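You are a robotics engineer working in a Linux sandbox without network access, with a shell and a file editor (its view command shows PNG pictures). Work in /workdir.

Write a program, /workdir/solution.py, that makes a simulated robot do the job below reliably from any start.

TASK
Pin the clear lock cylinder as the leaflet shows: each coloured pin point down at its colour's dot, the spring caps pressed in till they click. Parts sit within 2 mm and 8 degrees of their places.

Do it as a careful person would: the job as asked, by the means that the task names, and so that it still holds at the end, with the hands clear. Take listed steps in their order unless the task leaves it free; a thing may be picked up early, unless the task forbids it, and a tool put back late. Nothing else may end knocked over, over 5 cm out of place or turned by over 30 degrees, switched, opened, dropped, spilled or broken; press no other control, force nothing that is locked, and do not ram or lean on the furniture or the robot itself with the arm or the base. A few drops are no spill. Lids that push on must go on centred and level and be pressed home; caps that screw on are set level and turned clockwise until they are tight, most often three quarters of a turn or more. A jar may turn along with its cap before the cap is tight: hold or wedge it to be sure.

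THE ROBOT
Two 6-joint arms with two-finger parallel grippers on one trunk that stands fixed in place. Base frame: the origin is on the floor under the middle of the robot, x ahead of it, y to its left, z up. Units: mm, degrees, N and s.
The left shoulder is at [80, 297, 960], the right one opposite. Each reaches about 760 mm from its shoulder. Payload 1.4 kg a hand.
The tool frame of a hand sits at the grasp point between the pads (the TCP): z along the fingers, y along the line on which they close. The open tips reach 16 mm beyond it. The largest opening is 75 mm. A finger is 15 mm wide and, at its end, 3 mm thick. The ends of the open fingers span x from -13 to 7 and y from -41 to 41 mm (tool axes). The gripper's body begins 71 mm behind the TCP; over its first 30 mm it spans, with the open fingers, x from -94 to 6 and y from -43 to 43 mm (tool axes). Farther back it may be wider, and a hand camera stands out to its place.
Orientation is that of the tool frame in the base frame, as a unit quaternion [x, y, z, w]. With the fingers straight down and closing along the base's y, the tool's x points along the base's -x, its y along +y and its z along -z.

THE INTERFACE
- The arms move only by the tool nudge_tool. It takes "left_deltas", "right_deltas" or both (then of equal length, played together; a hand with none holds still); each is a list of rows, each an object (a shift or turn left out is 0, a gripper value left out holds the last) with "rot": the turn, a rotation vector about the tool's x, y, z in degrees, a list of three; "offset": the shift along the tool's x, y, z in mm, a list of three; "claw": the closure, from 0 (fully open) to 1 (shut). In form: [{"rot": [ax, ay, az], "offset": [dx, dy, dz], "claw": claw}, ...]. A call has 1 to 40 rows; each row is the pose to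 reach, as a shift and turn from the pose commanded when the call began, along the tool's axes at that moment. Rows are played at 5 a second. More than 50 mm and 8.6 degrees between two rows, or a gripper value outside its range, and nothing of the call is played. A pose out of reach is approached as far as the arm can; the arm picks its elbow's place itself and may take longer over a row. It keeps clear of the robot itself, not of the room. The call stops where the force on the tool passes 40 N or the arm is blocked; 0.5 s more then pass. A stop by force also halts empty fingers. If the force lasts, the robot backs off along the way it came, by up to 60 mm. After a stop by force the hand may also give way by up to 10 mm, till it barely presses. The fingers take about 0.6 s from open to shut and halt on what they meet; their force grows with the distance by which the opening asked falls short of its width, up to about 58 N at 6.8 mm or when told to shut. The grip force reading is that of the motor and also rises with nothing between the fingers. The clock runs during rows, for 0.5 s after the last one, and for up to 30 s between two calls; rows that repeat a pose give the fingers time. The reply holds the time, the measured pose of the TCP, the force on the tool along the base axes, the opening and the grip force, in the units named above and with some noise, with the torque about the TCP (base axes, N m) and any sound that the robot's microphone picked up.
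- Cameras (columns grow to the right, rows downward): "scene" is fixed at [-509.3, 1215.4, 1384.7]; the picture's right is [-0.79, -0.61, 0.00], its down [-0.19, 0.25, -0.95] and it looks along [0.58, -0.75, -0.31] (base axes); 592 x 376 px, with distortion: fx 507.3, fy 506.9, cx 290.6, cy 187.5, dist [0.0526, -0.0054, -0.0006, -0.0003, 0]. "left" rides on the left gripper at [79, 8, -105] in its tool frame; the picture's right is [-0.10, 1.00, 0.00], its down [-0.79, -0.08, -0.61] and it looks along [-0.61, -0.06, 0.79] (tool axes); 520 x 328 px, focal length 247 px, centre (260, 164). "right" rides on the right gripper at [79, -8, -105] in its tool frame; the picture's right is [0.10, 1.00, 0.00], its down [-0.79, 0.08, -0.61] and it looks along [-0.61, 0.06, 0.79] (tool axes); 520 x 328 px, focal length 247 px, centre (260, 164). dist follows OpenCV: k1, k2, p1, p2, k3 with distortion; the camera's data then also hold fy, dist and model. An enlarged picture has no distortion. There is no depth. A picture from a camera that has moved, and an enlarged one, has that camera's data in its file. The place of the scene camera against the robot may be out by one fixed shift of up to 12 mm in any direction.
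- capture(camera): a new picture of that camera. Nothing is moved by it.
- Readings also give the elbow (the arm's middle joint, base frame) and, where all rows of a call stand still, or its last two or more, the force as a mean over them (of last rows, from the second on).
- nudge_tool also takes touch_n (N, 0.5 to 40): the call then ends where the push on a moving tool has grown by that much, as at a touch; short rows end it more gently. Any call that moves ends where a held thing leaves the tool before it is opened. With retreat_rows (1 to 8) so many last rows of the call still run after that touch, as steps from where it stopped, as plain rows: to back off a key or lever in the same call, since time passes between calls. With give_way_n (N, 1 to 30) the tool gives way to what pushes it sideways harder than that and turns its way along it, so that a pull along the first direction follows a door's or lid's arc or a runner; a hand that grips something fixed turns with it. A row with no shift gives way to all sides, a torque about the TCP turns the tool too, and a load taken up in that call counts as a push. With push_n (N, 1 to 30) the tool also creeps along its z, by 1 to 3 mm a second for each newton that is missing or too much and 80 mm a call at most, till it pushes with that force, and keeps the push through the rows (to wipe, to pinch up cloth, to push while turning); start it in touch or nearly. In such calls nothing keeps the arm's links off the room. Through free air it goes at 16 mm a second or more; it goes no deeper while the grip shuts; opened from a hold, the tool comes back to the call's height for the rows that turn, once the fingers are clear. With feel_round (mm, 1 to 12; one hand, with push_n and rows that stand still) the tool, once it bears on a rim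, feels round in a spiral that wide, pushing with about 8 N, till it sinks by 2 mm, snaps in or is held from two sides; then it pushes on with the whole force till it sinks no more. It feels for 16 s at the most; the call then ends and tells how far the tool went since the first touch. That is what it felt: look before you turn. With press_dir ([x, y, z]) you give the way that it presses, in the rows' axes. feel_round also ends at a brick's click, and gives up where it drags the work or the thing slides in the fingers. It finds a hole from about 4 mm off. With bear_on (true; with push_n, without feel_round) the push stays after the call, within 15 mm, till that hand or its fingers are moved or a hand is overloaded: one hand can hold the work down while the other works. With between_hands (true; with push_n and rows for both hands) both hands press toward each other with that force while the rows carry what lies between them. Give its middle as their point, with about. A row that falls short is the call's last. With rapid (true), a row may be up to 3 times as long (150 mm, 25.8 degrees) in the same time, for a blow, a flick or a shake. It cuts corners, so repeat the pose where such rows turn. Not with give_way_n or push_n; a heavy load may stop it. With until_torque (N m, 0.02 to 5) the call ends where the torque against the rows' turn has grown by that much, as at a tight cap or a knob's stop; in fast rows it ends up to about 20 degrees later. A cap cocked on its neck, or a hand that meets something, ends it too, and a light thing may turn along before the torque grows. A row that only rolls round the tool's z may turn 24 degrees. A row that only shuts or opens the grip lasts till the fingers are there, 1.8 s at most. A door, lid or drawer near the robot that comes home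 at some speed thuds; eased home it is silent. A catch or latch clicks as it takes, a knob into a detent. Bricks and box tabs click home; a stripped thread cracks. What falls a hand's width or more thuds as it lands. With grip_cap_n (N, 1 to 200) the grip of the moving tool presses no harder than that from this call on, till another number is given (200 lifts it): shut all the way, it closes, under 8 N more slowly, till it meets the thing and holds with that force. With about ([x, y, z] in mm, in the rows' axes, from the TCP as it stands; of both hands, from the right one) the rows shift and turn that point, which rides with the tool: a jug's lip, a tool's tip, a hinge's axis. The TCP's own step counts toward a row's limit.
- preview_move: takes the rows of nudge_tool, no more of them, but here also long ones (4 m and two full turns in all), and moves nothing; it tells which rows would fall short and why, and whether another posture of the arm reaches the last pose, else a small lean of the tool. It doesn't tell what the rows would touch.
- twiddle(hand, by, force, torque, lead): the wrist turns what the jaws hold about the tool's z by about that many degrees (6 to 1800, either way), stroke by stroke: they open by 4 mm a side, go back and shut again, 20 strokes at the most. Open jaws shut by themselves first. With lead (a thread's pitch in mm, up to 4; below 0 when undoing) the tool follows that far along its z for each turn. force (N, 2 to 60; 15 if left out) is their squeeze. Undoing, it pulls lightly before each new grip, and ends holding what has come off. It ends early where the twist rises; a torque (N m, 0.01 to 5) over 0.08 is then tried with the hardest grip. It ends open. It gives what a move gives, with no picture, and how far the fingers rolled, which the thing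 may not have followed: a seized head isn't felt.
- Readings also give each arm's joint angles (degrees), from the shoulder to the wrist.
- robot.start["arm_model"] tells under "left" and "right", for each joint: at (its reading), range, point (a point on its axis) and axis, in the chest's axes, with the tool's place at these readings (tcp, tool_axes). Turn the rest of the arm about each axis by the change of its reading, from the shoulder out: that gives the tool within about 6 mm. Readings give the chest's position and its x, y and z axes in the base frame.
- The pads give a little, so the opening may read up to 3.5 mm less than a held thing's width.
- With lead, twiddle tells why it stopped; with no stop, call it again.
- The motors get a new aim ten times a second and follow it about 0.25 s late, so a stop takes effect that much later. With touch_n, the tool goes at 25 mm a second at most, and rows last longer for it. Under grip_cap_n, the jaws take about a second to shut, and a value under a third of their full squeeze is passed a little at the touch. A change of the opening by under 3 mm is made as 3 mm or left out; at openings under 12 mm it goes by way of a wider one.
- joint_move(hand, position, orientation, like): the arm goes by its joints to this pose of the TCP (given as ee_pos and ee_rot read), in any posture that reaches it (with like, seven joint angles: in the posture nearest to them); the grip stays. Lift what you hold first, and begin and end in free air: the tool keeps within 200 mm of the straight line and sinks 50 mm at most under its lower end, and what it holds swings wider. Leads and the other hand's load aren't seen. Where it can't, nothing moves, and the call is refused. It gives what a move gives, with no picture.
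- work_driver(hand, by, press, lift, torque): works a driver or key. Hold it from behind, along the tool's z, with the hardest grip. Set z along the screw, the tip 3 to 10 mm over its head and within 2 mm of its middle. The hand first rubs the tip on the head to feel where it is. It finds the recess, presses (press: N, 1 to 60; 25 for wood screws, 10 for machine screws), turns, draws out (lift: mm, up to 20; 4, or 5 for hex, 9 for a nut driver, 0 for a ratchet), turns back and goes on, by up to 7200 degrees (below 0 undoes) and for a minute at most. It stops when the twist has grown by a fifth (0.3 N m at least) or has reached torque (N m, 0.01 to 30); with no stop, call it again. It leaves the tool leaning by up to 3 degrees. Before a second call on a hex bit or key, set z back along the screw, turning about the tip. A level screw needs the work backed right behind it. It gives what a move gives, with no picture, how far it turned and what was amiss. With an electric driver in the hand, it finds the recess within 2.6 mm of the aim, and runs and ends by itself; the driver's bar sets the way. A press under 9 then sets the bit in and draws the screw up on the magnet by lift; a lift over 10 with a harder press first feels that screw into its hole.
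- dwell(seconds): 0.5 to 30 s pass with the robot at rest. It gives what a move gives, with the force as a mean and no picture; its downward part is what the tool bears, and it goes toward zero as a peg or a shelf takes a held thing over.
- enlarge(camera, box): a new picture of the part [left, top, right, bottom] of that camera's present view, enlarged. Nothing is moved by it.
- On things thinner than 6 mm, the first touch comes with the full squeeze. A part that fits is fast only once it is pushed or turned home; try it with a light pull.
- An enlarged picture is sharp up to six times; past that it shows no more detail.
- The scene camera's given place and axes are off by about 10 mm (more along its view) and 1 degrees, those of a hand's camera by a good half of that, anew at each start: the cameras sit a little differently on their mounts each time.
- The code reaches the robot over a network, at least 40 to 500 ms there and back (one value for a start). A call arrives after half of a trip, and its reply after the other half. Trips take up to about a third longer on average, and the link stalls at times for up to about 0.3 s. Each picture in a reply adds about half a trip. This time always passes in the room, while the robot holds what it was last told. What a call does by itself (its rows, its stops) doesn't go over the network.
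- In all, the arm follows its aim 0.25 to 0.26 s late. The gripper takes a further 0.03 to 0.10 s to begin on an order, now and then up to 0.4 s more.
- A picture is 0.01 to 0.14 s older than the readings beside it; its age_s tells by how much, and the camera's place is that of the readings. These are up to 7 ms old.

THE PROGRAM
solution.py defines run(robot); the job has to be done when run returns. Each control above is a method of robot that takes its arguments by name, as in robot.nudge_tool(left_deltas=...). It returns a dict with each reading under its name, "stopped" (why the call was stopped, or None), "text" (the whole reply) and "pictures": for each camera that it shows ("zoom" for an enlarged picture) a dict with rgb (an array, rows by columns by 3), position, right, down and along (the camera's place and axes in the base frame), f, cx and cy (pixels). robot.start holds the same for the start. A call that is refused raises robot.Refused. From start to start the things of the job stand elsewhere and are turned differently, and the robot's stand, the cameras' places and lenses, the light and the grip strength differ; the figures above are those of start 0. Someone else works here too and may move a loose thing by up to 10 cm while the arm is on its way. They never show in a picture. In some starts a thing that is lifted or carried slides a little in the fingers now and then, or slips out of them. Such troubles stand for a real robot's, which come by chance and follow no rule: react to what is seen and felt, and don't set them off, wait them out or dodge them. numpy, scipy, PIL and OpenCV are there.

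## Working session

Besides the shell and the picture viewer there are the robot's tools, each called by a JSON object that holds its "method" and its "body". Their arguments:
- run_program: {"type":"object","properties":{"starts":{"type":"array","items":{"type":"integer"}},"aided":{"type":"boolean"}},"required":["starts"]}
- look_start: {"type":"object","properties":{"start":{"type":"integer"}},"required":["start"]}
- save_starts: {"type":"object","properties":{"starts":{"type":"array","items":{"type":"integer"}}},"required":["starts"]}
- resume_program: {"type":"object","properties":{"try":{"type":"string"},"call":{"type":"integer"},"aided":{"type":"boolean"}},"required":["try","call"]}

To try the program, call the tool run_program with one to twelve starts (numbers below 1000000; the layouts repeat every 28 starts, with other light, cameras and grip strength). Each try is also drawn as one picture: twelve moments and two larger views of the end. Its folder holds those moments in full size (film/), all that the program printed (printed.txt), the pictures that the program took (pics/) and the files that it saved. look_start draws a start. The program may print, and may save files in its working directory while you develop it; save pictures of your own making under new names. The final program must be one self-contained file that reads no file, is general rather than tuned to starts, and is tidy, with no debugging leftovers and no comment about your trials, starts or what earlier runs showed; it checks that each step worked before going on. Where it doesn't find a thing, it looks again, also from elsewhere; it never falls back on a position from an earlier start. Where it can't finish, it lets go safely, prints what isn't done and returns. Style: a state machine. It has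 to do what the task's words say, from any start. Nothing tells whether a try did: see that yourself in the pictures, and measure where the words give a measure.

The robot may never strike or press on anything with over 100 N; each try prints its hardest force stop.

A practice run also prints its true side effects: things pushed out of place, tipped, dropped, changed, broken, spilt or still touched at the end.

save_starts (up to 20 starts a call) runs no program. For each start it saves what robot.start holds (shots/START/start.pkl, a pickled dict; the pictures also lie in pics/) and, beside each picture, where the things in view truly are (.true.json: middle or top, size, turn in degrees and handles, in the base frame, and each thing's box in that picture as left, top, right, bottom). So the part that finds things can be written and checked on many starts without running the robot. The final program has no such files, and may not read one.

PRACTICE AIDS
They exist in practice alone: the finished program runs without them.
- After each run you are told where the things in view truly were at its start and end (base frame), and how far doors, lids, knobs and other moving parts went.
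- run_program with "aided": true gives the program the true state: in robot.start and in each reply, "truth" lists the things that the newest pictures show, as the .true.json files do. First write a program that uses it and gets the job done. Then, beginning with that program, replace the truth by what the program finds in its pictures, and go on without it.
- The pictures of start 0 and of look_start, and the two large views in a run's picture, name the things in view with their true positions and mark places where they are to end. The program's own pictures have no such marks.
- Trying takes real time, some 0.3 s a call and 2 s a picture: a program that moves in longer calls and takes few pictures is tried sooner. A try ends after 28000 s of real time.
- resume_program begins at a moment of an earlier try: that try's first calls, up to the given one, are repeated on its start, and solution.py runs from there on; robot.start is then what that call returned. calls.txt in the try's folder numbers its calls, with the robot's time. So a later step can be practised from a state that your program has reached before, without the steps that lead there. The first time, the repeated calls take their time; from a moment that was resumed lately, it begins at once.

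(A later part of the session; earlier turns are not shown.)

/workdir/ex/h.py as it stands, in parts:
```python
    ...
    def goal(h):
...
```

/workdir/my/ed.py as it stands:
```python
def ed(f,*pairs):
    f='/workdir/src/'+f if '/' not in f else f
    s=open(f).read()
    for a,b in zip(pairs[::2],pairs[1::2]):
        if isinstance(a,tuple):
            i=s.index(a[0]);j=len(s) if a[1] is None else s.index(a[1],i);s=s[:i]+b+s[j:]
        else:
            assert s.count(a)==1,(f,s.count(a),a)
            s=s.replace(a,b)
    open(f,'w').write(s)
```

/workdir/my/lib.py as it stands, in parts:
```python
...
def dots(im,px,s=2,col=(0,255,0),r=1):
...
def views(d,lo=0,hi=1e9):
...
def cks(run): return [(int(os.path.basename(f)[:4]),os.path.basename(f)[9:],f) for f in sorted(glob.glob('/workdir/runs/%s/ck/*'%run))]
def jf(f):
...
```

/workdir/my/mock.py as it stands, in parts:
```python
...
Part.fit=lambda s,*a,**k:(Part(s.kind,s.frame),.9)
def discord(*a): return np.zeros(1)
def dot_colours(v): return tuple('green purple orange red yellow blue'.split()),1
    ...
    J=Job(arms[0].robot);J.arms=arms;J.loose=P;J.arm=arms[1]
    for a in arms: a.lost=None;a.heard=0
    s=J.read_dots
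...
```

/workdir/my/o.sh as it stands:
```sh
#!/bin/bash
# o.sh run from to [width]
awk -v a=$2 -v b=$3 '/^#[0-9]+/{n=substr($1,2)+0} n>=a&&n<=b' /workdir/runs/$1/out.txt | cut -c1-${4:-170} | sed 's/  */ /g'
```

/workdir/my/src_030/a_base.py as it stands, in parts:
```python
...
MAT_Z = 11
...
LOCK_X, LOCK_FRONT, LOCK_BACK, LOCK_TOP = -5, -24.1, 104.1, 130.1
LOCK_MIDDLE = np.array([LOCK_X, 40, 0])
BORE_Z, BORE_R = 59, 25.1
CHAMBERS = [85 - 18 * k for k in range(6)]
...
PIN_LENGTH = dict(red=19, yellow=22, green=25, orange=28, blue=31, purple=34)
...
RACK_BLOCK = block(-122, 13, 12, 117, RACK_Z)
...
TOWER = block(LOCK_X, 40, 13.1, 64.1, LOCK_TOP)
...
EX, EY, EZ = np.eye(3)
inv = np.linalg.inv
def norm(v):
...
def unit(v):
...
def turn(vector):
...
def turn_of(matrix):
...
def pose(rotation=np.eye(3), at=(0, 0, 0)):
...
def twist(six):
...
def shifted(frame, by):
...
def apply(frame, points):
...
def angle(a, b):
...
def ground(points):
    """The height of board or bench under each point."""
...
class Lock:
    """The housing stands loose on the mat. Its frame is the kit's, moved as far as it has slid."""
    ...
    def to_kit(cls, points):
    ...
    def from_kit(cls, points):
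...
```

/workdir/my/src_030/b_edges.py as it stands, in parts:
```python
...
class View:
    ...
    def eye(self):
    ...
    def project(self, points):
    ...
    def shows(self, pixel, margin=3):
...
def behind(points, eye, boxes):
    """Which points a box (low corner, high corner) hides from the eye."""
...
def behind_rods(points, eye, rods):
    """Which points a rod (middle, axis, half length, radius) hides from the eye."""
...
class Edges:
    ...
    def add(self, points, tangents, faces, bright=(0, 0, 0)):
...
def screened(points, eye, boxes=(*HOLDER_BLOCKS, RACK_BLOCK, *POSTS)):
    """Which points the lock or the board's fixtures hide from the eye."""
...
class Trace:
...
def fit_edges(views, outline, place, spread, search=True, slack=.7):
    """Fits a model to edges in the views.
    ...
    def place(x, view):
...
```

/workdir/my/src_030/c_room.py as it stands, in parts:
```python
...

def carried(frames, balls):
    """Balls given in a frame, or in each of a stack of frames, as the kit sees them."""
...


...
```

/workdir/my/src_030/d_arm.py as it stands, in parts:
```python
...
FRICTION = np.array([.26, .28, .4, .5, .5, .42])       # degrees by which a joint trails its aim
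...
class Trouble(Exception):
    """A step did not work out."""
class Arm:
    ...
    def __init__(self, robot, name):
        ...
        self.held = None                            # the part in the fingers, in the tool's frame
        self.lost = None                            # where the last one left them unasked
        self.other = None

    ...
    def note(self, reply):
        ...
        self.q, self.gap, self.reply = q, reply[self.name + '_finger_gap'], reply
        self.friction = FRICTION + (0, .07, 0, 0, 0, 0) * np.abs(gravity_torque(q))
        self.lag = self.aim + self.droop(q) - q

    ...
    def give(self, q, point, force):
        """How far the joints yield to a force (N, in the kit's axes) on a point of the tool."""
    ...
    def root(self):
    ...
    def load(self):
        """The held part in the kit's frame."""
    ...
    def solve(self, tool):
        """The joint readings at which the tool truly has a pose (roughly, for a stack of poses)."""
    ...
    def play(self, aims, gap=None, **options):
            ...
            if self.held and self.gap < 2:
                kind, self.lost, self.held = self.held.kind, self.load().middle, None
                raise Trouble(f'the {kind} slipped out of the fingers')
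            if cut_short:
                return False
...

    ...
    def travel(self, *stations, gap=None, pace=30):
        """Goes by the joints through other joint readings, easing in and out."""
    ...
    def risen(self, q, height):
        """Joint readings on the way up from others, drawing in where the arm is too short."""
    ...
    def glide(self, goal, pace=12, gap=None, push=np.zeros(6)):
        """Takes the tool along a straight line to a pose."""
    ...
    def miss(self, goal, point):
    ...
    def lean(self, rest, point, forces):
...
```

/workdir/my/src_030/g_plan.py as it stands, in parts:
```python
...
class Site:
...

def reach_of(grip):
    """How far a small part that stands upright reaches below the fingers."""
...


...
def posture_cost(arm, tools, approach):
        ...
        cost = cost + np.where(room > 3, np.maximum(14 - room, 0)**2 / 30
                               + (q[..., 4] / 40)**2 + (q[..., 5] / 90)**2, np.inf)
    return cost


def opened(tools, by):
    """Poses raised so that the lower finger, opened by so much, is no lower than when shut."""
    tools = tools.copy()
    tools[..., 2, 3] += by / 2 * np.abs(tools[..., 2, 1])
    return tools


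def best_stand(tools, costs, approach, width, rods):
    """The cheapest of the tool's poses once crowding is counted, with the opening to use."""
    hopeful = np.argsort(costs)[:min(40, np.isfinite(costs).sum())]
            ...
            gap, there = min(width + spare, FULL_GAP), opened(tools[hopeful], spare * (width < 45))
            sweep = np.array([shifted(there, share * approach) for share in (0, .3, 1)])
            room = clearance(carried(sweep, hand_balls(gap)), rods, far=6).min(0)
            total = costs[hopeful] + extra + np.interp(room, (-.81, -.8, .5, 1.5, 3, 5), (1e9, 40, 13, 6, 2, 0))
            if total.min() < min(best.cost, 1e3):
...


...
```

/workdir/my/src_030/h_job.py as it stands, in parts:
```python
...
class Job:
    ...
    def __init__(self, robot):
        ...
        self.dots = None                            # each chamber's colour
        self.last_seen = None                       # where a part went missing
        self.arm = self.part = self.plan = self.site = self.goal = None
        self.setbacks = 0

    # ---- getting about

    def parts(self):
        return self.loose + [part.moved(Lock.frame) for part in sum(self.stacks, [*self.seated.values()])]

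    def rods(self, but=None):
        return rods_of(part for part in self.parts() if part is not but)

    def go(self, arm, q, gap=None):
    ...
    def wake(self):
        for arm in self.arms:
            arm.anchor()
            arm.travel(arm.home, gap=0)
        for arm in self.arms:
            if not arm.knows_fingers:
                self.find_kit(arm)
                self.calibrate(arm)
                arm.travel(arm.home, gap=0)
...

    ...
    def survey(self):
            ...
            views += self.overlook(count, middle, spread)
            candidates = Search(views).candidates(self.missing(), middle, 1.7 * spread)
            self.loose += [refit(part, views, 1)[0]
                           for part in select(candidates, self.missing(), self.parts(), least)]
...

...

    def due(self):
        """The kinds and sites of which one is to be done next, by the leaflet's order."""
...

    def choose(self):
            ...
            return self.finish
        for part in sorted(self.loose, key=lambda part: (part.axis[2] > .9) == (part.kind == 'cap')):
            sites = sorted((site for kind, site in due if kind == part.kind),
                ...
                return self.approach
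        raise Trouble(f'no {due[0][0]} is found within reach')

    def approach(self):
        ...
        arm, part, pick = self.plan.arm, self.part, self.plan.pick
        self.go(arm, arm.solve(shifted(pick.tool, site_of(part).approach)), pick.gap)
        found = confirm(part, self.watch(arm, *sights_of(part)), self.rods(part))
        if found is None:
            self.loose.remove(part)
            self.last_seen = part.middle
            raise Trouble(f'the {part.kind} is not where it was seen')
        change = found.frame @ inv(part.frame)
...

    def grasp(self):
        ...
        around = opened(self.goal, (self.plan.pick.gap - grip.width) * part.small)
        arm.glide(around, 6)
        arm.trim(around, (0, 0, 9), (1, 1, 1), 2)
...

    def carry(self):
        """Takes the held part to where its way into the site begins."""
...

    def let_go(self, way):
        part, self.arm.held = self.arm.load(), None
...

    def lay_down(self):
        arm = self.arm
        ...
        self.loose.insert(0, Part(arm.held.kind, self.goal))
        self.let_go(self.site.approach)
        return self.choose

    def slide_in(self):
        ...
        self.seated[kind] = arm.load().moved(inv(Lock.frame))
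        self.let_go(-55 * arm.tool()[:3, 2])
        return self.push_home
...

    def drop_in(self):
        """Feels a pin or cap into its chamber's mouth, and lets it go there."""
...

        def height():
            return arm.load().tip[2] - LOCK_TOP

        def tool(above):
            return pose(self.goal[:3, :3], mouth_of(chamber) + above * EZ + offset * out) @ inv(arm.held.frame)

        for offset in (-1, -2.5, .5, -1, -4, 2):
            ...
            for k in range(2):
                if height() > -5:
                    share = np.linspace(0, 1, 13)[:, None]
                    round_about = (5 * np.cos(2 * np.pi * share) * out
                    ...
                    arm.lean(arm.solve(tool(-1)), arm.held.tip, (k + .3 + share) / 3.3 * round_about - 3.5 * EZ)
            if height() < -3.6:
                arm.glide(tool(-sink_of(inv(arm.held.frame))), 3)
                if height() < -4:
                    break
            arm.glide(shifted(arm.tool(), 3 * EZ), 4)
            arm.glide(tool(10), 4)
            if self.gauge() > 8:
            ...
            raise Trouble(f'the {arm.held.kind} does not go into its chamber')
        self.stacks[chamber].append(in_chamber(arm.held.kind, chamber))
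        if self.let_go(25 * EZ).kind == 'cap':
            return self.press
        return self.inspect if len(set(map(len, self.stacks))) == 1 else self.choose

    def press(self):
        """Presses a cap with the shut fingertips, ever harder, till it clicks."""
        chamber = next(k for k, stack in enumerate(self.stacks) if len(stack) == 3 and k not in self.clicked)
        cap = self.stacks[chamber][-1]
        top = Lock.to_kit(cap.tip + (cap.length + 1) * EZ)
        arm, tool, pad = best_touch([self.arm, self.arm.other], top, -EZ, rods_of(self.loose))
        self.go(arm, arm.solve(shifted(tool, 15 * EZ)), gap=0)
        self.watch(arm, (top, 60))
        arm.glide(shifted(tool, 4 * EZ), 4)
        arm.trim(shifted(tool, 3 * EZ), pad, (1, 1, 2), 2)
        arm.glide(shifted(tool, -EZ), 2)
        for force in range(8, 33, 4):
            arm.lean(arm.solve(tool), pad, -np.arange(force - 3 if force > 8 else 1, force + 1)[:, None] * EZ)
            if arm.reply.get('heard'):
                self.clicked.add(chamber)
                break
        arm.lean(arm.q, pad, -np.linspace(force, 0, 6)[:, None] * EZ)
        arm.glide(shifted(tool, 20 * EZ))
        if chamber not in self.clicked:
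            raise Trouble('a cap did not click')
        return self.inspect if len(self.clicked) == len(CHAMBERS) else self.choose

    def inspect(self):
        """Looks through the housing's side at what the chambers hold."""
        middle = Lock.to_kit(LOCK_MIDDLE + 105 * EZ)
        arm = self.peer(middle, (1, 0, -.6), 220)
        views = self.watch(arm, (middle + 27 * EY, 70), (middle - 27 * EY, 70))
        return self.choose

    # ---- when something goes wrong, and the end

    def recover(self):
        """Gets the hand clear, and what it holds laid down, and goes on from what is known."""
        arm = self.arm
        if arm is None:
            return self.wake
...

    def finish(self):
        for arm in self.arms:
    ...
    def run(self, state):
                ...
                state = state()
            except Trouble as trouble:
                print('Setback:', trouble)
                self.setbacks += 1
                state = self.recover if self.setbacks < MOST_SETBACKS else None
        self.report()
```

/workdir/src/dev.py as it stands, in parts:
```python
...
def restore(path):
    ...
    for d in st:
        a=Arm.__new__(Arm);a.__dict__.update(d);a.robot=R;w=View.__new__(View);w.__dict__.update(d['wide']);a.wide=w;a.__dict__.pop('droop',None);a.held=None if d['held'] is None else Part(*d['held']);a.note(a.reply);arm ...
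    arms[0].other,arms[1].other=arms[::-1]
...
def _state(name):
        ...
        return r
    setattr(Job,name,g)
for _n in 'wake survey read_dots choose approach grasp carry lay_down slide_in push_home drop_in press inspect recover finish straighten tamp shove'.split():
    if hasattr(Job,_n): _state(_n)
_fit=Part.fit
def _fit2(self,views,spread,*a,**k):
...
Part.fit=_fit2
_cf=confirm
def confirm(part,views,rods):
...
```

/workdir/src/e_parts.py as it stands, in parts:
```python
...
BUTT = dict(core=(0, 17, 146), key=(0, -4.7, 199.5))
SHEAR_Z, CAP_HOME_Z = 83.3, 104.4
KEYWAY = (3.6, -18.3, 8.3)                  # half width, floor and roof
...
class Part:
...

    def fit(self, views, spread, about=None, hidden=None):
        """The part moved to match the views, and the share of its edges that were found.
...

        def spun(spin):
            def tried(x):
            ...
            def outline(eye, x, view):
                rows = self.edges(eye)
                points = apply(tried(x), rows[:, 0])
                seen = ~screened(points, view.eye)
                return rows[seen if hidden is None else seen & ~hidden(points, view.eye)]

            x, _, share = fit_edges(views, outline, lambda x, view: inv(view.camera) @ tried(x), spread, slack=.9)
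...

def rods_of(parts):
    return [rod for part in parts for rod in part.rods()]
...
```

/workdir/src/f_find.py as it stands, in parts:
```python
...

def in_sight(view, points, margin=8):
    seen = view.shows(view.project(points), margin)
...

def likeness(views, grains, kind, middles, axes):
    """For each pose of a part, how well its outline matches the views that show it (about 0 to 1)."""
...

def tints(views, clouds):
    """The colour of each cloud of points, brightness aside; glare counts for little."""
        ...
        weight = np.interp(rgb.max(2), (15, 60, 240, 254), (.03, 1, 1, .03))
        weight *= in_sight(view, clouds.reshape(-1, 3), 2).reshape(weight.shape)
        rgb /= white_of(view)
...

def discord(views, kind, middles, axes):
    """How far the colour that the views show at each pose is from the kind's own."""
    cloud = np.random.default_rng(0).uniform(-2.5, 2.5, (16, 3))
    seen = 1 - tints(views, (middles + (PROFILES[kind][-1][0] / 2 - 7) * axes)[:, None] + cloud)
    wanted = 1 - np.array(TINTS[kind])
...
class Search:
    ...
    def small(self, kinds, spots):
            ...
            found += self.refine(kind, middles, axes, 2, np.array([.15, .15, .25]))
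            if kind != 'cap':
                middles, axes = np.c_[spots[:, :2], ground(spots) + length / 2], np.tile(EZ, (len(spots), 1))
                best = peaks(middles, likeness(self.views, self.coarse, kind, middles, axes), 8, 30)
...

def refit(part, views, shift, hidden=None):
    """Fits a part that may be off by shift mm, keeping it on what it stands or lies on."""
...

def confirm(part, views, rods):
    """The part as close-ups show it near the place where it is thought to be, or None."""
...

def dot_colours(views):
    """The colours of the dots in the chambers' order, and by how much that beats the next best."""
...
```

View /workdir/my/a.png

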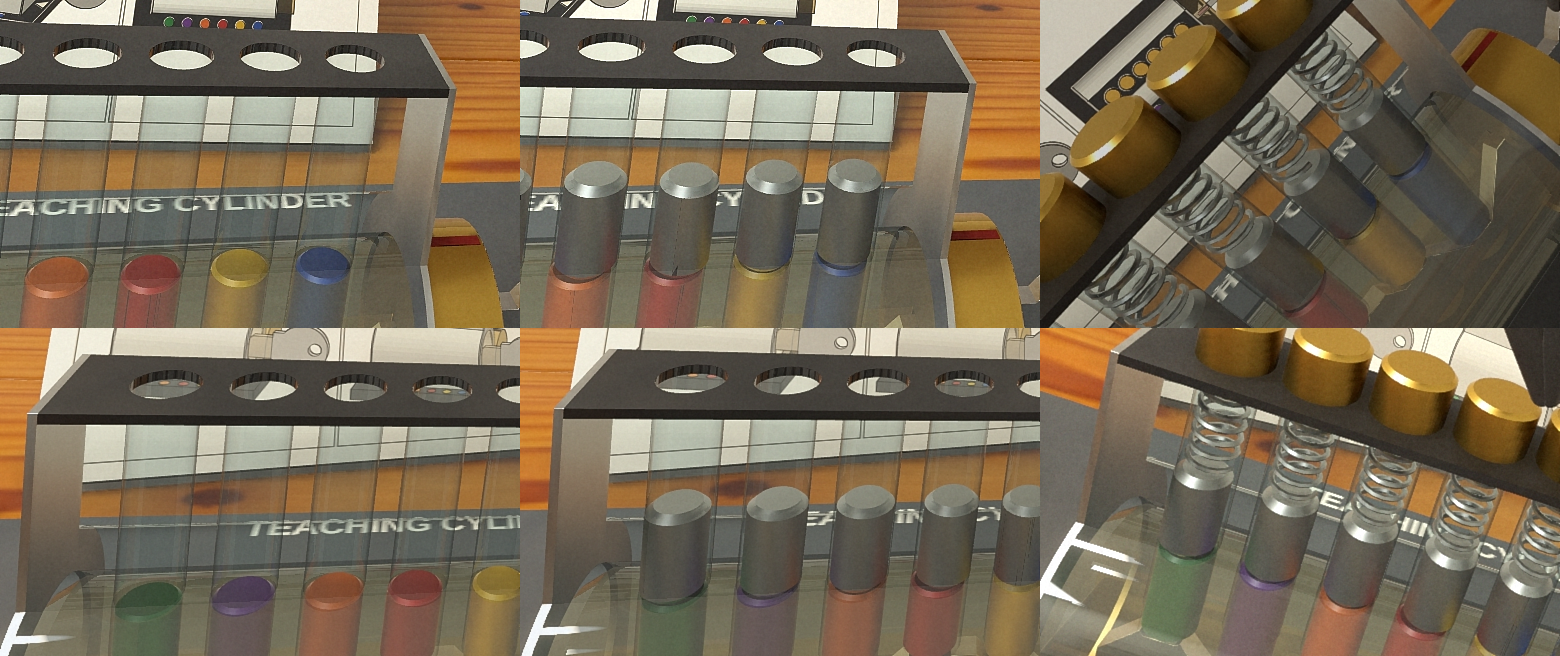

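```bash
cd /workdir; export OMP_NUM_THREADS=1 OPENBLAS_NUM_THREADS=1; my/o.sh 028_start12 180 194 130; cat > my/t.py <<'E'
exec(open('/workdir/my/ed.py').read())
ed('e_parts.py',
"def fit(self, views, spread, about=None, hidden=None):","def fit(self, views, spread, about=None, hidden=screened):",
'''                points = apply(tried(x), rows[:, 0])
                seen = ~screened(points, view.eye)
                return rows[seen if hidden is None else seen & ~hidden(points, view.eye)]
''','''                return rows[~hidden(apply(tried(x), rows[:, 0]), view.eye)]
''')
ed('f_find.py',
"def refit(part, views, shift, hidden=None):","def refit(part, views, shift, hidden=screened):",
('def confirm','def dot_colours'),
'''def best_fit(part, fit, guesses, good):
    """What fit(guess, shift) makes of a part's pose or, where that is clearly better, of other guesses."""
    def merit(result):
        found, share = result
        return share - min(.002 * (angle(found.axis, part.axis) + norm(found.middle - part.middle)), .05)

    usual = fit(part, 1.5)
    if usual[1] > good:
        return usual
    results = [fit(guess, 2.5) for guess in guesses]
    for kept in (5, 3, 2):
        results += [fit(found, 1.5) for found, _ in sorted(results, key=merit)[-kept:]]
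    best = max(results, key=merit)
    return best if merit(best) > merit(usual) + .04 else usual


def confirm(part, views, rods):
    """The part as close-ups show it near the place where it is thought to be, or None."""
    def hidden(points, eye):
        return screened(points, eye) | behind_rods(points, eye, rods)

    def fit(guess, shift):
        ways = [guess] + [guess.reversed()] * (part.kind in PIN_LENGTH)
        return max((refit(way, views, shift, hidden) for way in ways), key=lambda result: result[1])

    middle, yaws = pose(at=part.middle), (-12, 12) * (abs(part.axis[2]) < .98) * part.small
    steps = [(*turn(a * EZ) @ (far, 0, 0), 0, 0, yaw)
             for far, yaw in [(4, 0), (8, 0), *[(4, yaw) for yaw in yaws]] for a in range(0, 360, 60)]
    found, share = best_fit(part, fit, [part.moved(middle @ twist(step) @ inv(middle)) for step in steps], .72)
    if share > .45 and not (part.small and discord(views, part.kind, found.middle[None], found.axis) > .25):
        return found


def fit_in_hand(held, tool, views):
    """A held part's pose in the tool's frame, or None; it may have slid and turned between the pads."""
    def fit(guess, shift):
        axes, doubt = np.kron(np.eye(2), guess.frame[:3, :3]), np.diag([shift, .6, shift, 1, 4, 1])
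        found, share = guess.moved(tool).fit(views, axes.T @ doubt**2 @ axes, apply(inv(guess.frame), 9 * EZ))
        return found.moved(inv(tool)), share

    pads = pose(at=9 * EZ)
    slips = [(x, 0, z, 0, tilt, 0) for tilt in (0, -6, 6, -12, 12, -20, 20, -30, 30, -42, 42)
             for x, z in ((-2, -1.5), (2, 1.5))] + [(x, 0, .7 * x, 0, 0, 0) for x in (-10, -6, 6, 10)]
    found, share = best_fit(held, fit, [held.moved(pads @ twist(slip) @ inv(pads)) for slip in slips], .78)
    return found if share > .4 else None


def seen_in_lock(part, views):
    """A pin or cap as the views show it through the clear housing, or None."""
    def hidden(points, eye):
        x0, y0, _, x1, y1, top = TOWER
        plates = (x0, y0, top - 2, x1, y1, top), (x0, y0, 0, x1, y0 + 2, top), (x0, y1 - 2, 0, x1, y1, top)
        return behind(Lock.from_kit(points), Lock.from_kit(eye), plates)

    found, share = part.moved(Lock.frame).fit(views, np.diag([.4, .4, 1.5, 1, 1, 1])**2, hidden=hidden)
    SH.append((share,found.tip[2]-part.tip[2],discord(views,part.kind,found.middle[None],found.axis)[0]))
    return found if share > .4 else None


''')
E
python3 my/t.py; cat > my/ti.py <<'E'
exec(open('/workdir/my/lib.py').read())
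SH=[];in_sight=lambda v,p,m:v.shows(v.project(p),m)
for run in sys.argv[1:]:
    C=cks(run)
    for i,c in enumerate(C):
        if c[1] in('inspect','read_dots'):
            j=jf(C[i+1][2]);V=views('runs/'+run,c[0],C[i+1][0])[-2:]
            if c[1]=='read_dots': V=V[1:]
            L=min(map(len,j.stacks))
            for lev in range(max(L-1,0),min(L+1,3)):
                SH.clear()
                for k in range(6): seen_in_lock(in_chamber((j.dots[k],'driver','cap')[lev],k),V)
                print(run,'present' if lev<L else 'absent',lev,*np.array(SH).T)
E
python3 my/ti.py 030_start2 030_start8 030_start13 | sed 's/  */ /g;s/0\././g'
```

```text
#180 lean tip [ -4.8 -40.2 55.8] [-0.6 0.6 -0.5] F [-2.1, -2.9, 0.1] gap 5.5
#181 lean tip [ -4.6 -35. 58.5] [ 0.5 0.4 -0.2] F [0.4, 0.0, 0.9] gap 5.5
#182 glide tip [ -5.1 -17.1 59.8] [ 0.6 -0.1 0.1] F [-0.9, 0.0, -0.1] gap 5.5
#183 glide tip [-5. 1.7 60.7] [ 0.7 0. -0.1] F [-1.6, -1.4, -0.4] gap 5.5
#184 glide tip [-5.1 21.5 60.4] [0.8 0. 0.2] F [-1.4, -1.5, -1.6] gap 5.5
#185 glide tip [-4.9 38.4 59.6] [ 0.5 -0. 0. ] F [-2.2, -1.2, -1.1] gap 5.5
#186 glide tip [-5.4 56.5 59.3] [ 0.4 -0.1 0.1] F [-2.5, -0.6, -2.2] gap 5.5
#187 glide tip [-5. 74.1 60.5] [ 0.5 -0.2 0. ] F [-2.3, -3.2, -0.2] gap 5.5
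#188 glide tip [-4.8 89. 59.6] [ 0.4 0.1 -0.1] F [-3.9, -3.8, 0.1] gap 5.5
#189 glide tip [-4.9 89.2 59.8] [ 0.4 0.1 -0.1] F [-0.6, -1.6, 0.0] gap 5.5
#190 grip pad [ -5.6 -79. 42.6] F [-0.5, 0.8, 1.2] gap 15.6
#191 glide pad [ -6.8 -92.2 76.7] miss [ 1.3 -0.9 3.3 0.2 -0.1 -0. ] F [-0.2, 0.4, -1.6] gap 15.6
#191 == push_home t=345
#192 STOP stopped in row 19 (right hand): the held thing left the tool; the commanded pose is now the measured one []
Setback: the right arm was stopped on its way
#193 == recover t=351
#194 grip pad [ -10. -128.5 51.8] F [1.1, 0.2, -0.3] gap 9.9
030_start2 absent 0 [. .35 . . . . ] [. .32 . . . . ] [.34 .28 .38 .45 .36 .4 ]
030_start2 present 0 [.69 .82 .83 .75 .81 .86] [-.42 -.79 -.36 -.67 -.14 -.54] [.09 .03 .07 . .07 .12]
030_start2 absent 1 [.38 .51 .56 .54 .61 .58] [-1.39 -1.74 -2.3 -1.48 -2.09 -2.55] [.12 .12 .11 .1 .1 .11]
030_start2 present 1 [.77 .77 .83 .86 .79 .84] [-.42 -.67 -.05 -.63 -.23 -.31] [.03 .01 .01 . .01 .01]
030_start2 absent 2 [.3 .35 .34 .32 .3 .23] [ .62 -1.06 .53 .49 2.04 2.68] [.33 .34 .34 .33 .32 .29]
030_start2 present 2 [.81 .82 .82 .82 .81 .84] [-.14 -.16 -.2 -.23 -.12 -.12] [.03 .03 .03 .03 .04 .04]
030_start8 absent 0 [. .36 . . . . ] [. 1.01 . . . . ] [.34 .28 .38 .45 .36 .4 ]
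030_start8 present 0 [.7 .67 .74 .79 .86 .87] [-.76 -.2 -.07 -.46 -.04 -.33] [.12 .15 .07 .01 .07 .11]
030_start8 absent 1 [.35 .45 .51 .45 .66 .54] [-1.73 -.98 -.77 -1.62 -2.05 -2.51] [.12 .11 .1 .1 .1 .1 ]
030_start8 present 1 [.88 .88 .8 .87 .88 .82] [-.35 -.1 .06 -.24 -.55 -.46] [.03 . .02 .03 .01 .03]
030_start8 absent 2 [.23 .27 .25 .28 .29 .23] [1.12 .67 .6 .41 .69 .75] [.34 .34 .33 .34 .33 .32]
030_start8 present 2 [.77 .77 .78 .81 .81 .83] [-.32 -.21 -.3 -.18 -.25 -.3 ] [.05 .04 .04 .04 .04 .05]
030_start13 absent 0 [. .35 . . . . ] [. .81 . . . . ] [.34 .28 .38 .45 .36 .4 ]
030_start13 present 0 [.65 .81 .78 .79 .8 .96] [-.01 -.16 -.5 -.56 -.04 -.49] [.17 .15 .06 .01 .07 .13]
030_start13 absent 1 [.49 .57 .5 .52 .58 .56] [-2.22 -2.28 -1.24 -1.75 -2.35 -2.44] [.09 .08 .07 .07 .07 .07]
030_start13 present 1 [.86 .88 .68 .61 .76 .86] [-.34 -.52 -.72 .08 -.19 -.37] [.01 .01 .01 . . .01]
030_start13 absent 2 [.22 .27 .21 .32 .35 .36] [.23 1.21 .69 .54 .69 1.25] [.33 .33 .33 .34 .31 .3 ]
```

```bash
cd /workdir; export OMP_NUM_THREADS=1 OPENBLAS_NUM_THREADS=1; cat > my/t.py <<'E'
exec(open('/workdir/my/ed.py').read())
ed('f_find.py',
"        return behind(Lock.from_kit(points), Lock.from_kit(eye), plates)\n",
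"        return behind(Lock.from_kit(points), Lock.from_kit(eye), plates) | (points[:, 2] < points[:, 2].max() - 2.5)\n",
"np.diag([.4, .4, 1.5, 1, 1, 1])**2","np.diag([.3, .3, .7, .3, .3, 1])**2")
E
python3 my/t.py; python3 my/ti.py 030_start2 030_start8 030_start13 | sed 's/  */ /g;s/0\././g'
```

```text
030_start2 absent 0 [. . . . . .] [. . . . . .] [.34 .28 .38 .45 .36 .4 ]
030_start2 present 0 [.59 .81 .87 .81 .89 .88] [-.39 -.74 -.35 -.68 -.16 -.51] [.09 .03 .07 . .07 .12]
030_start2 absent 1 [.34 .4 .34 .33 .36 .38] [ .25 .32 .16 .28 -1.82 .11] [.11 .1 .09 .09 .1 .09]
030_start2 present 1 [.94 .94 .93 .91 .93 .84] [-.42 -.67 -.21 -.67 -.25 -.3 ] [.03 .01 .01 . .01 .01]
030_start2 absent 2 [.41 .57 .35 .4 .26 .12] [-1.07 -.81 .92 -.81 -1.19 -1.11] [.33 .33 .33 .33 .33 .33]
030_start2 present 2 [.93 .99 .93 .95 .94 .96] [-.19 -.19 -.22 -.2 -.16 -.21] [.03 .03 .03 .03 .04 .04]
030_start8 absent 0 [. . . . . .] [. . . . . .] [.34 .28 .38 .45 .36 .4 ]
030_start8 present 0 [.65 .68 .79 .8 .9 .93] [-.74 -.18 -.08 -.38 -.11 -.32] [.12 .15 .07 .01 .07 .11]
030_start8 absent 1 [.25 .4 .31 .35 .43 .4 ] [ .64 .42 .62 .63 -1.56 .25] [.11 .1 .08 .08 .1 .09]
030_start8 present 1 [.91 .85 .9 .86 .86 .84] [-.3 -.09 -.09 -.15 -.64 -.52] [.03 . .02 .03 .01 .04]
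030_start8 absent 2 [.12 .19 .25 .33 .35 .3 ] [-.8 -1.32 -.76 -.91 -.9 1.32] [.33 .34 .33 .33 .33 .31]
030_start8 present 2 [. .94 .92 .96 .84 .93] [ . -.2 -.25 -.2 -.21 -.24] [.05 .04 .03 .04 .04 .05]
030_start13 absent 0 [. . . . . .] [. . . . . .] [.34 .28 .38 .45 .36 .4 ]
030_start13 present 0 [.61 .77 .88 .79 .92 .93] [-.08 -.11 -.53 -.62 .01 -.47] [.17 .15 .06 .02 .07 .13]
030_start13 absent 1 [.29 .32 .27 .37 .25 .42] [ .27 -1.37 -1.63 -2.03 -1.96 -1.97] [.01 .07 .07 .08 .07 .06]
030_start13 present 1 [.89 .79 .61 .57 .69 .83] [-.38 -.52 -.39 -.04 -.13 -.41] [.01 .01 .01 . . .01]
030_start13 absent 2 [.23 .28 .09 .38 .54 .42] [-1.14 -1.44 -1.39 -1.48 1.12 -.36] [.33 .33 .31 .32 .31 .3 ]
```

```bash
cd /workdir; export OMP_NUM_THREADS=1 OPENBLAS_NUM_THREADS=1; cat > my/t.py <<'E'
exec(open('/workdir/my/ed.py').read())
ed('e_parts.py',
('''        def spun(spin):''','def rods_of'),
'''        def stepped(x):
            return self.frame @ pivot @ twist([*x[:5], 0] if self.small else x) @ inv(pivot)

        def spun(spin):
            def tried(x):
                return stepped(x) @ pose(turn(self.small * (spin + x[5]) * EZ))

            def outline(eye, x, view):
                rows = self.edges(eye)
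                return rows[~hidden(apply(tried(x), rows[:, 0]), view.eye)]

            x, _, share = fit_edges(views, outline, lambda x, view: inv(view.camera) @ tried(x), spread, slack=.9)
            return Part(self.kind, stepped(x)), share

        return max(map(spun, range(0, 360, 72 if self.kind == 'cap' else 360)), key=lambda fit: fit[1])


''')
ed('f_find.py',
('def in_sight','def likeness'),
'''def out_of_sight(points, eye):
    return screened(points, eye, [RACK_BLOCK])


def in_sight(view, points, margin=8, hidden=out_of_sight):
    seen = view.shows(view.project(points), margin)
    seen[seen] = ~hidden(points[seen], view.eye)
    return seen


''',
"def tints(views, clouds):","def tints(views, clouds, hidden=out_of_sight):",
"clouds.reshape(-1, 3), 2)","clouds.reshape(-1, 3), 2, hidden)",
"def discord(views, kind, middles, axes):","def discord(views, kind, middles, axes, hidden=out_of_sight):",
"* axes)[:, None] + cloud)","* axes)[:, None] + cloud, hidden)",
('def seen_in_lock','def dot_colours'),
'''def seen_in_lock(part, views):
    """Whether the views show a pin or cap in its place, through the clear housing."""
    def plated(points, eye):
        x0, y0, _, x1, y1, top = TOWER
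        plates = (x0, y0, top - 2, x1, y1, top), (x0, y0, 0, x1, y0 + 2, top), (x0, y1 - 2, 0, x1, y1, top)
        return behind(Lock.from_kit(points), Lock.from_kit(eye), plates)

    def but_top(points, eye):
        return plated(points, eye) | (points[:, 2] < points[:, 2].max() - 2.5)

    found, share = part.moved(Lock.frame).fit(views, np.diag([.3, .3, .8, .3, .3, 1])**2, hidden=but_top)
    return share > .55 and discord(views, part.kind, found.middle[None], found.axis, plated)[0] < .22


''',
('''            if kind != 'cap':
                middles, axes = np.c_[spots''','''        return found

    def stowed'''),
'''            middles = np.c_[spots[:, :2], ground(spots) + length / 2]
            axes = np.tile(-EZ if kind == 'cap' else EZ, (len(spots), 1))
            best = peaks(middles, likeness(self.views, self.coarse, kind, middles, axes), 8, 30)
            found += self.refine(kind, middles[best], axes[best], np.array([1, 1, 0]), 0)
''')
ed('c_room.py',
'''def carried(''','''def body_rods(left, right):
    """The robot's beam and the arms' pedestals on it, given the shoulders' places."""
    across = unit(left - right)
    front = (left + right) / 2 + 55 * np.cross(across, EZ)
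    return ([(front - down * EZ, across, 455, 35) for down in (125, 160)]
            + [(shoulder - 60 * EZ, EZ, 100, 58) for shoulder in (left, right)])


def carried(''')
ed('d_arm.py',
'''        self.lost = None                            # where the last one left them unasked
''','''        self.lost = None                            # the last one, where it left them unasked
        self.shunned = []                           # poses of the tool in which a step has failed
        self.sounds = ''
''',
'''        self.friction = FRICTION + (0''','''        self.sounds += str(reply.get('heard') or '')
        self.friction = FRICTION + (0''',
'''                kind, self.lost, self.held = self.held.kind, self.load().middle, None
                raise Trouble(f'the {kind} slipped out of the fingers')
''','''                self.lost, self.held = self.load(), None
                raise Trouble(f'the {self.lost.kind} slipped out of the fingers')
''')
ed('g_plan.py',
'''                               + (q[..., 4] / 40)**2 + (q[..., 5] / 90)**2, np.inf)
    return cost
''','''                               + (q[..., 4] / 40)**2 + (q[..., 5] / 90)**2, np.inf)
    for tool in arm.shunned:
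        alike = np.interp((tools * tool)[..., :3, :3].sum((-1, -2)), (2.7, 3), (0, 1))
        cost = cost + 10 * alike * (norm((tools - tool)[..., :3, 3]) < 45)
    return cost


def backed(tools, height):
    """Poses drawn back upward in the pads' own plane, so that the fingers clear what is between them."""
    tools = tools.copy()
    tools[..., :3, 3] += height * unit(EZ - tools[..., 2:3, 1] * tools[..., :3, 1])
    return tools
''',
'''            sweep = np.array([shifted(there, share * approach) for share in (0, .3, 1)])
''','''            sweep = np.array([shifted(there, share * approach) for share in (0, .3, 1)]
                             + [backed(there, share * approach[2]) for share in (.4, 1)])
''',
'''def reach_of(''','''def refuge(kind, rods, rng):
    """Where a held part can be put down: the key in its stand, any other on the mat."""
    if kind == 'key':
        return Site('mat', [pose(ALONG_BORE, STOWED[kind])], 45 * EZ)
    frames = free_places(kind, rods, 200 if kind == 'core' else 30, rng)
    if kind != 'core':
        upright = [pose(at=(*frame[:2, 3], MAT_Z)) for frame in frames]
        frames = np.vstack([frame @ SPINS[::3] for frame in (*frames, *upright)])
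    return Site('mat', frames, 40 * EZ)


def reach_of(''')
ed('h_job.py',
('''        self.last_seen = None                       # where''','    # ---- getting about'),
'''        self.last_seen = None                       # where a part went missing
        self.ghosts = []                            # parts that were not where they seemed to be
        self.pending = None                         # the state that a setback must not skip
        self.arm = self.part = self.plan = self.site = self.goal = self.gap = None
        self.layer = self.tries = self.setbacks = 0

''',
'''        return rods_of(part for part in self.parts() if part is not but)
''','''        return (rods_of(part for part in self.parts() if part is not but)
                + body_rods(*[arm.root[:3, 3] for arm in self.arms]))
''',
'''            candidates = Search(views).candidates(self.missing(), middle, 1.7 * spread)
''','''            candidates = [(score - .08 * sum(overlap(part, ghost) for ghost in self.ghosts), part)
                          for score, part in Search(views).candidates(self.missing(), middle, 1.7 * spread)]
''',
('''    def due(self):''','''        for part in sorted(self.loose'''),
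'''    def kind_for(self, chamber):
        return (self.dots[chamber], 'driver', 'cap')[self.layer]

    def due(self):
        """The kinds and sites of which one is to be done next, by the leaflet's order."""
        for kind in ('core', 'key'):
            if kind not in self.seated:
                return [(kind, bore_site(kind))]
        self.layer = min(*map(len, self.stacks), 2)
        return [(self.kind_for(k), chamber_site(k))
                for k, stack in enumerate(self.stacks) if len(stack) == self.layer]

    def choose(self):
        """Settles on a part and a plan for it: straight to its site, or by way of a better place."""
        due, options = self.due(), []
        self.pending, self.tries = None, 0
        if not due or self.setbacks >= MOST_SETBACKS:
            return self.finish
''',
'''        raise Trouble(f'no {due[0][0]} is found within reach')
''','''        if 'key' in self.seated:
            self.pending = self.inspect
        raise Trouble(f'no {due[0][0]} is found within reach')
''',
"arm.solve(shifted(pick.tool, site_of(part).approach)), pick.gap)","arm.solve(backed(pick.tool, site_of(part).approach[2])), pick.gap)",
'''            self.last_seen = part.middle
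''','''            self.ghosts.append(part)
            self.last_seen = part.middle
''',
('''        arm.glide(around, 6)''','''        self.loose.remove(part)
        arm.held, self.site'''),
'''        if not arm.glide(around, 6) or arm.miss(around, 9 * EZ)[2] < -5:
            raise Trouble(f'the fingers cannot get down to the {part.kind}')
        arm.trim(around, 9 * EZ, (1, 1, 1), 2)
        if around[2, 3] > self.goal[2, 3] + .7:
            arm.glide(self.goal)
        held = Part(part.kind, inv(arm.tool()) @ self.goal @ inv(grip.frame))
        arm.grip(0)
        if not max(grip.width - 7, 2) < arm.gap < grip.width + 2:
            arm.grip(self.plan.pick.gap)
            raise Trouble(f'the fingers missed the {part.kind}')
''',
('''        if found is None:
            raise Trouble(f'the {before.kind} is not seen''','''    def carry'''),
'''        if found is None and self.site.name != 'mat':
            raise Trouble(f'the {before.kind} is not seen in the fingers')
        arm.held = found or before
        return angle(arm.held.axis, before.axis) + norm(arm.held.middle - before.middle)

''',
('''    def let_go(self''','''    def lay_down'''),
'''    def let_go(self, clear):
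        """Opens the fingers and takes the hand to a pose clear of the part."""
        self.arm.held = None
        self.arm.grip(self.gap)
        self.arm.glide(clear, 6)

    def fitted(self, check):
        """Notes that a part has gone in, and which state is to make sure of it."""
        self.pending, self.ghosts = check, []
        for arm in self.arms:
            arm.shunned, arm.sounds = [], ''

''',
"        self.let_go(self.site.approach)\n","        self.let_go(backed(arm.tool(), self.site.approach[2]))\n",
('''        self.let_go(-55 * arm.tool()''','''    def drop_in'''),
'''        self.fitted(self.check_seat)
        self.let_go(arm.tool() @ pose(at=-55 * EZ))
        return self.push_home

    def push_home(self):
        """Pushes with the shut fingers on the end of the core, or of the key once that is in."""
        kind, part = list(self.seated.items())[-1]
        end, inward = Lock.to_kit(apply(part.frame, BUTT[kind])), Lock.frame[:3, 1]
        arm, tool, pad = best_touch([self.arm, self.arm.other], end, inward, rods_of(self.loose))
        self.go(arm, arm.solve(shifted(tool, -18 * inward)), gap=0)
        short = SEATED[kind][1] - part.tip[1]
        arm.glide(shifted(tool, (short - 2) * inward), 4, push=arm.give(arm.q, pad, inward))
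        arm.lean(arm.aim, pad, (1 + .2 * min(self.tries, 3)) * np.r_[0:6, 5, 5, 3, 0][:, None] * inward)
        arm.glide(shifted(arm.tool(), -15 * inward), 5)
        self.seated = {kind: Part(kind, pose(ALONG_BORE, SEATED[kind])) for kind in self.seated}
        self.tries += 1
        return self.check_seat

    def check_seat(self):
        """Looks how far core and key are in."""
        def fit(guess, shift):
            return guess.fit(views, np.diag([.3, .5, 2 * shift, .1, .1, 3])**2)

        kind, last = list(self.seated.items())[-1]
        front = Lock.to_kit([LOCK_X, LOCK_FRONT - 20 + last.tip[1] - SEATED[kind][1], BORE_Z])
        views = self.watch(self.peer(front, (1, .8, -1), 190), (front, 100))
        for part in self.seated.values():
            short = SEATED[part.kind][1] - part.tip[1]
            guesses = [Part(part.kind, seat_of(part.kind, short + more)) for more in (0, *range(-8, 50, 8))]
            found, share = best_fit(guesses[0], fit, guesses[1:], .6)
            if share > .35:
                part.frame = inv(Lock.frame) @ found.frame
        if share <= .35:
            self.last_seen, self.pending = Lock.to_kit(self.seated.pop(kind).middle), None
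            raise Trouble(f'the {kind} is not seen in the lock')
        if all(abs(part.tip[1] - SEATED[part.kind][1]) < .9 + .3 * self.tries for part in self.seated.values()):
            return self.choose
        if self.tries > 3:
            self.pending = self.push_home
            raise Trouble(f'the {kind} does not go home')
        return self.push_home

''',
'''        def height():
            return arm.load().tip[2] - LOCK_TOP
''','''        def height():
            return arm.load().tip[2] - LOCK_TOP

        def astray():
            return norm((arm.load().tip - mouth_of(chamber))[:2]) > 7
''',
"                if height() > -5:\n","                if height() > -5 and not astray():\n",
"            if height() < -3.6:\n","            if height() < -3.6 and not astray():\n",
"            arm.glide(shifted(arm.tool(), 3 * EZ), 4)\n","            arm.glide(shifted(arm.tool(), (3 - min(height(), 0)) * EZ), 4)\n",
('''        self.stacks[chamber].append(''','''    def finish'''),
'''        self.stacks[chamber].append(in_chamber(arm.held.kind, chamber))
        self.fitted(self.inspect)
        self.let_go(backed(arm.tool(), 25))
        if self.unpressed():
            return self.press
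        return self.inspect if len(set(map(len, self.stacks))) == 1 else self.choose

    def unpressed(self):
        return [k for k, stack in enumerate(self.stacks) if len(stack) == 3 and k not in self.clicked]

    def press(self):
        """Presses a cap with the shut fingertips, ever harder, till it clicks."""
        chamber = self.unpressed()[0]
        cap = self.stacks[chamber][-1]
        top = Lock.to_kit(cap.tip + (cap.length + 1) * EZ)
        arm, tool, pad = best_touch([self.arm, self.arm.other], top, -EZ, rods_of(self.loose))
        self.go(arm, arm.solve(shifted(tool, 15 * EZ)), gap=0)
        self.watch(arm, (top, 60))
        arm.glide(shifted(tool, 4 * EZ), 4)
        arm.trim(shifted(tool, 3 * EZ), pad, (1, 1, 2), 2)
        arm.glide(shifted(tool, -EZ), 2)
        for force in range(8, 33, 4):
            arm.lean(arm.solve(tool), pad, -np.arange(force - 3 if force > 8 else 1, force + 1)[:, None] * EZ)
            if 'snap' in arm.sounds or arm.miss(tool, pad)[2] > 7:
                break
        arm.lean(arm.q, pad, -np.linspace(force, 0, 6)[:, None] * EZ)
        arm.glide(shifted(tool, 20 * EZ))
        self.tries += 1
        if 'snap' not in arm.sounds:
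            raise Trouble('a cap did not click')
        self.clicked.add(chamber)
        self.fitted(self.inspect)
        return self.inspect if len(set(map(len, self.stacks))) == 1 else self.choose

    def inspect(self):
        """Looks through the housing's side which chambers hold their part of the layer in work."""
        parts = [in_chamber(self.kind_for(k), k) for k in range(len(CHAMBERS))]
        middle, seen = Lock.to_kit(LOCK_MIDDLE + (95, 105, 125)[self.layer] * EZ), set(self.clicked)
        for sight in ((1, 0, -.6), (1, .4, -.5), (1, -.4, -.7)):
            views = self.watch(self.peer(middle, sight, 220), (middle + 27 * EY, 70), (middle - 27 * EY, 70))
            seen |= {k for k, part in enumerate(parts) if seen_in_lock(part, views)}
            if seen >= {k for k, stack in enumerate(self.stacks) if len(stack) > self.layer}:
                break
        for k, stack in enumerate(self.stacks):
            stack[self.layer:] = [parts[k]] * (k in seen)
        return self.press if self.unpressed() and self.tries < 3 else self.survey

    # ---- when something goes wrong, and the end

    def recover(self):
        """Gets the hand clear, and what it holds laid down, and goes on from what is known."""
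        arm, tired = self.arm, self.setbacks >= MOST_SETBACKS
        if arm is None:
            return self.finish if tired else self.wake
        arm.shunned.append(arm.tool())
        if arm.held:
            if arm.held.kind != 'key' or tired:
                self.site = refuge(arm.held.kind, self.rods(), self.rng)
            return self.carry
        if arm.lost:
            part, arm.lost = arm.lost, None
            self.last_seen = part.middle
            if self.site.name == 'chamber' and norm(part.tip - mouth_of(self.site.chamber)) < 30:
                self.pending = self.inspect
            if self.site.name == 'bore' and norm(part.tip - seat_of(part.kind)[:3, 3]) < TRAVEL[part.kind] - 10:
                self.seated[part.kind], self.pending = part.moved(inv(Lock.frame)), self.check_seat
        arm.travel(*arm.risen(arm.q, 40))
        return self.finish if tired else self.pending or self.survey

''',
'''        for arm in self.arms:
            self.park(arm)

    def report''','''        for arm in self.arms:
            if self.arm is None:
                arm.travel(arm.home)
            else:
                self.park(arm)

    def report''',
"            except Trouble as trouble:","            except (Trouble, self.robot.Refused) as trouble:",
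"self.recover if self.setbacks < MOST_SETBACKS else None","self.recover if self.setbacks < MOST_SETBACKS + 5 else None")
ed('e_parts.py',"SHEAR_Z, CAP_HOME_Z = 83.3, 104.4","SHEAR_Z, CAP_HOME_Z = 83, 104.1")
ed('dev.py',"    setattr(Job,name,g)\n","    g.__name__=name;setattr(Job,name,g)\n","push_home drop_in","push_home check_seat drop_in",
('_fit=Part.fit','_cf=confirm'),'''_bf=best_fit
def best_fit(part,fit,guesses,good):
    S=[]
    def f(*a):
        r=fit(*a);S.append(r[1]);return r
    p,sh=_bf(part,f,guesses,good);D('  fit',sh,'(%.2f %d)'%(S[0],len(S)),_pd(p),'d',(p.middle-part.middle).round(1),turn_of(inv(part.frame)@p.frame).round(1));return p,sh
_sil=seen_in_lock
def seen_in_lock(part,views):
    f=Part.fit;S=[]
    def g(*a,**k):
        r=f(*a,**k);S.append(r);return r
    Part.fit=g;r=_sil(part,views);Part.fit=f;D('  inlock',r,S[0][1],_pd(S[0][0]));return r
''')
E
python3 my/t.py; sed -i 's/^def find_in_chamber.*/def seen_in_lock(part,views): return True/; s/a.lost=None;a.heard=0/a.lost=None;a.shunned=[];a.sounds=""/; s/self.reply=dict(self.reply,heard=.snap.)/self.sounds="snap"/; s/def discord(\*a)/def discord(*a)/' my/mock.py; sed -i "s/a.__dict__.pop('droop',None);a.held=None if/a.__dict__.pop('droop',None);a.sounds='';a.shunned=[];a.held=None if/" my/lib.py
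(python3 my/mock.py 12 14 18 0 > my/o1.txt 2>&1 &  python3 my/mock.py 2 4 6 10 > my/o2.txt 2>&1; wait); cat my/o1.txt my/o2.txt
```

```text
Traceback (most recent call last):
  File "/workdir/my/mock.py", line 26, in <module>
    s=s()
  File "/workdir/src/h_job.py", line 210, in approach
    found = confirm(part, self.watch(arm, *sights_of(part)), self.rods(part))
  File "/workdir/src/f_find.py", line 315, in confirm
    middle, yaws = pose(at=part.middle), (-12, 12) * (abs(part.axis[2]) < .98) * part.small
                                         ~~~~~~~~~~^~~~~~~~~~~~~~~~~~~~~~~~~~~
TypeError: can't multiply sequence by non-int of type 'numpy.bool'
Traceback (most recent call last):
  File "/workdir/my/mock.py", line 26, in <module>
    s=s()
  File "/workdir/src/h_job.py", line 210, in approach
    found = confirm(part, self.watch(arm, *sights_of(part)), self.rods(part))
  File "/workdir/src/f_find.py", line 315, in confirm
    middle, yaws = pose(at=part.middle), (-12, 12) * (abs(part.axis[2]) < .98) * part.small
                                         ~~~~~~~~~~^~~~~~~~~~~~~~~~~~~~~~~~~~~
TypeError: can't multiply sequence by non-int of type 'numpy.bool'
```

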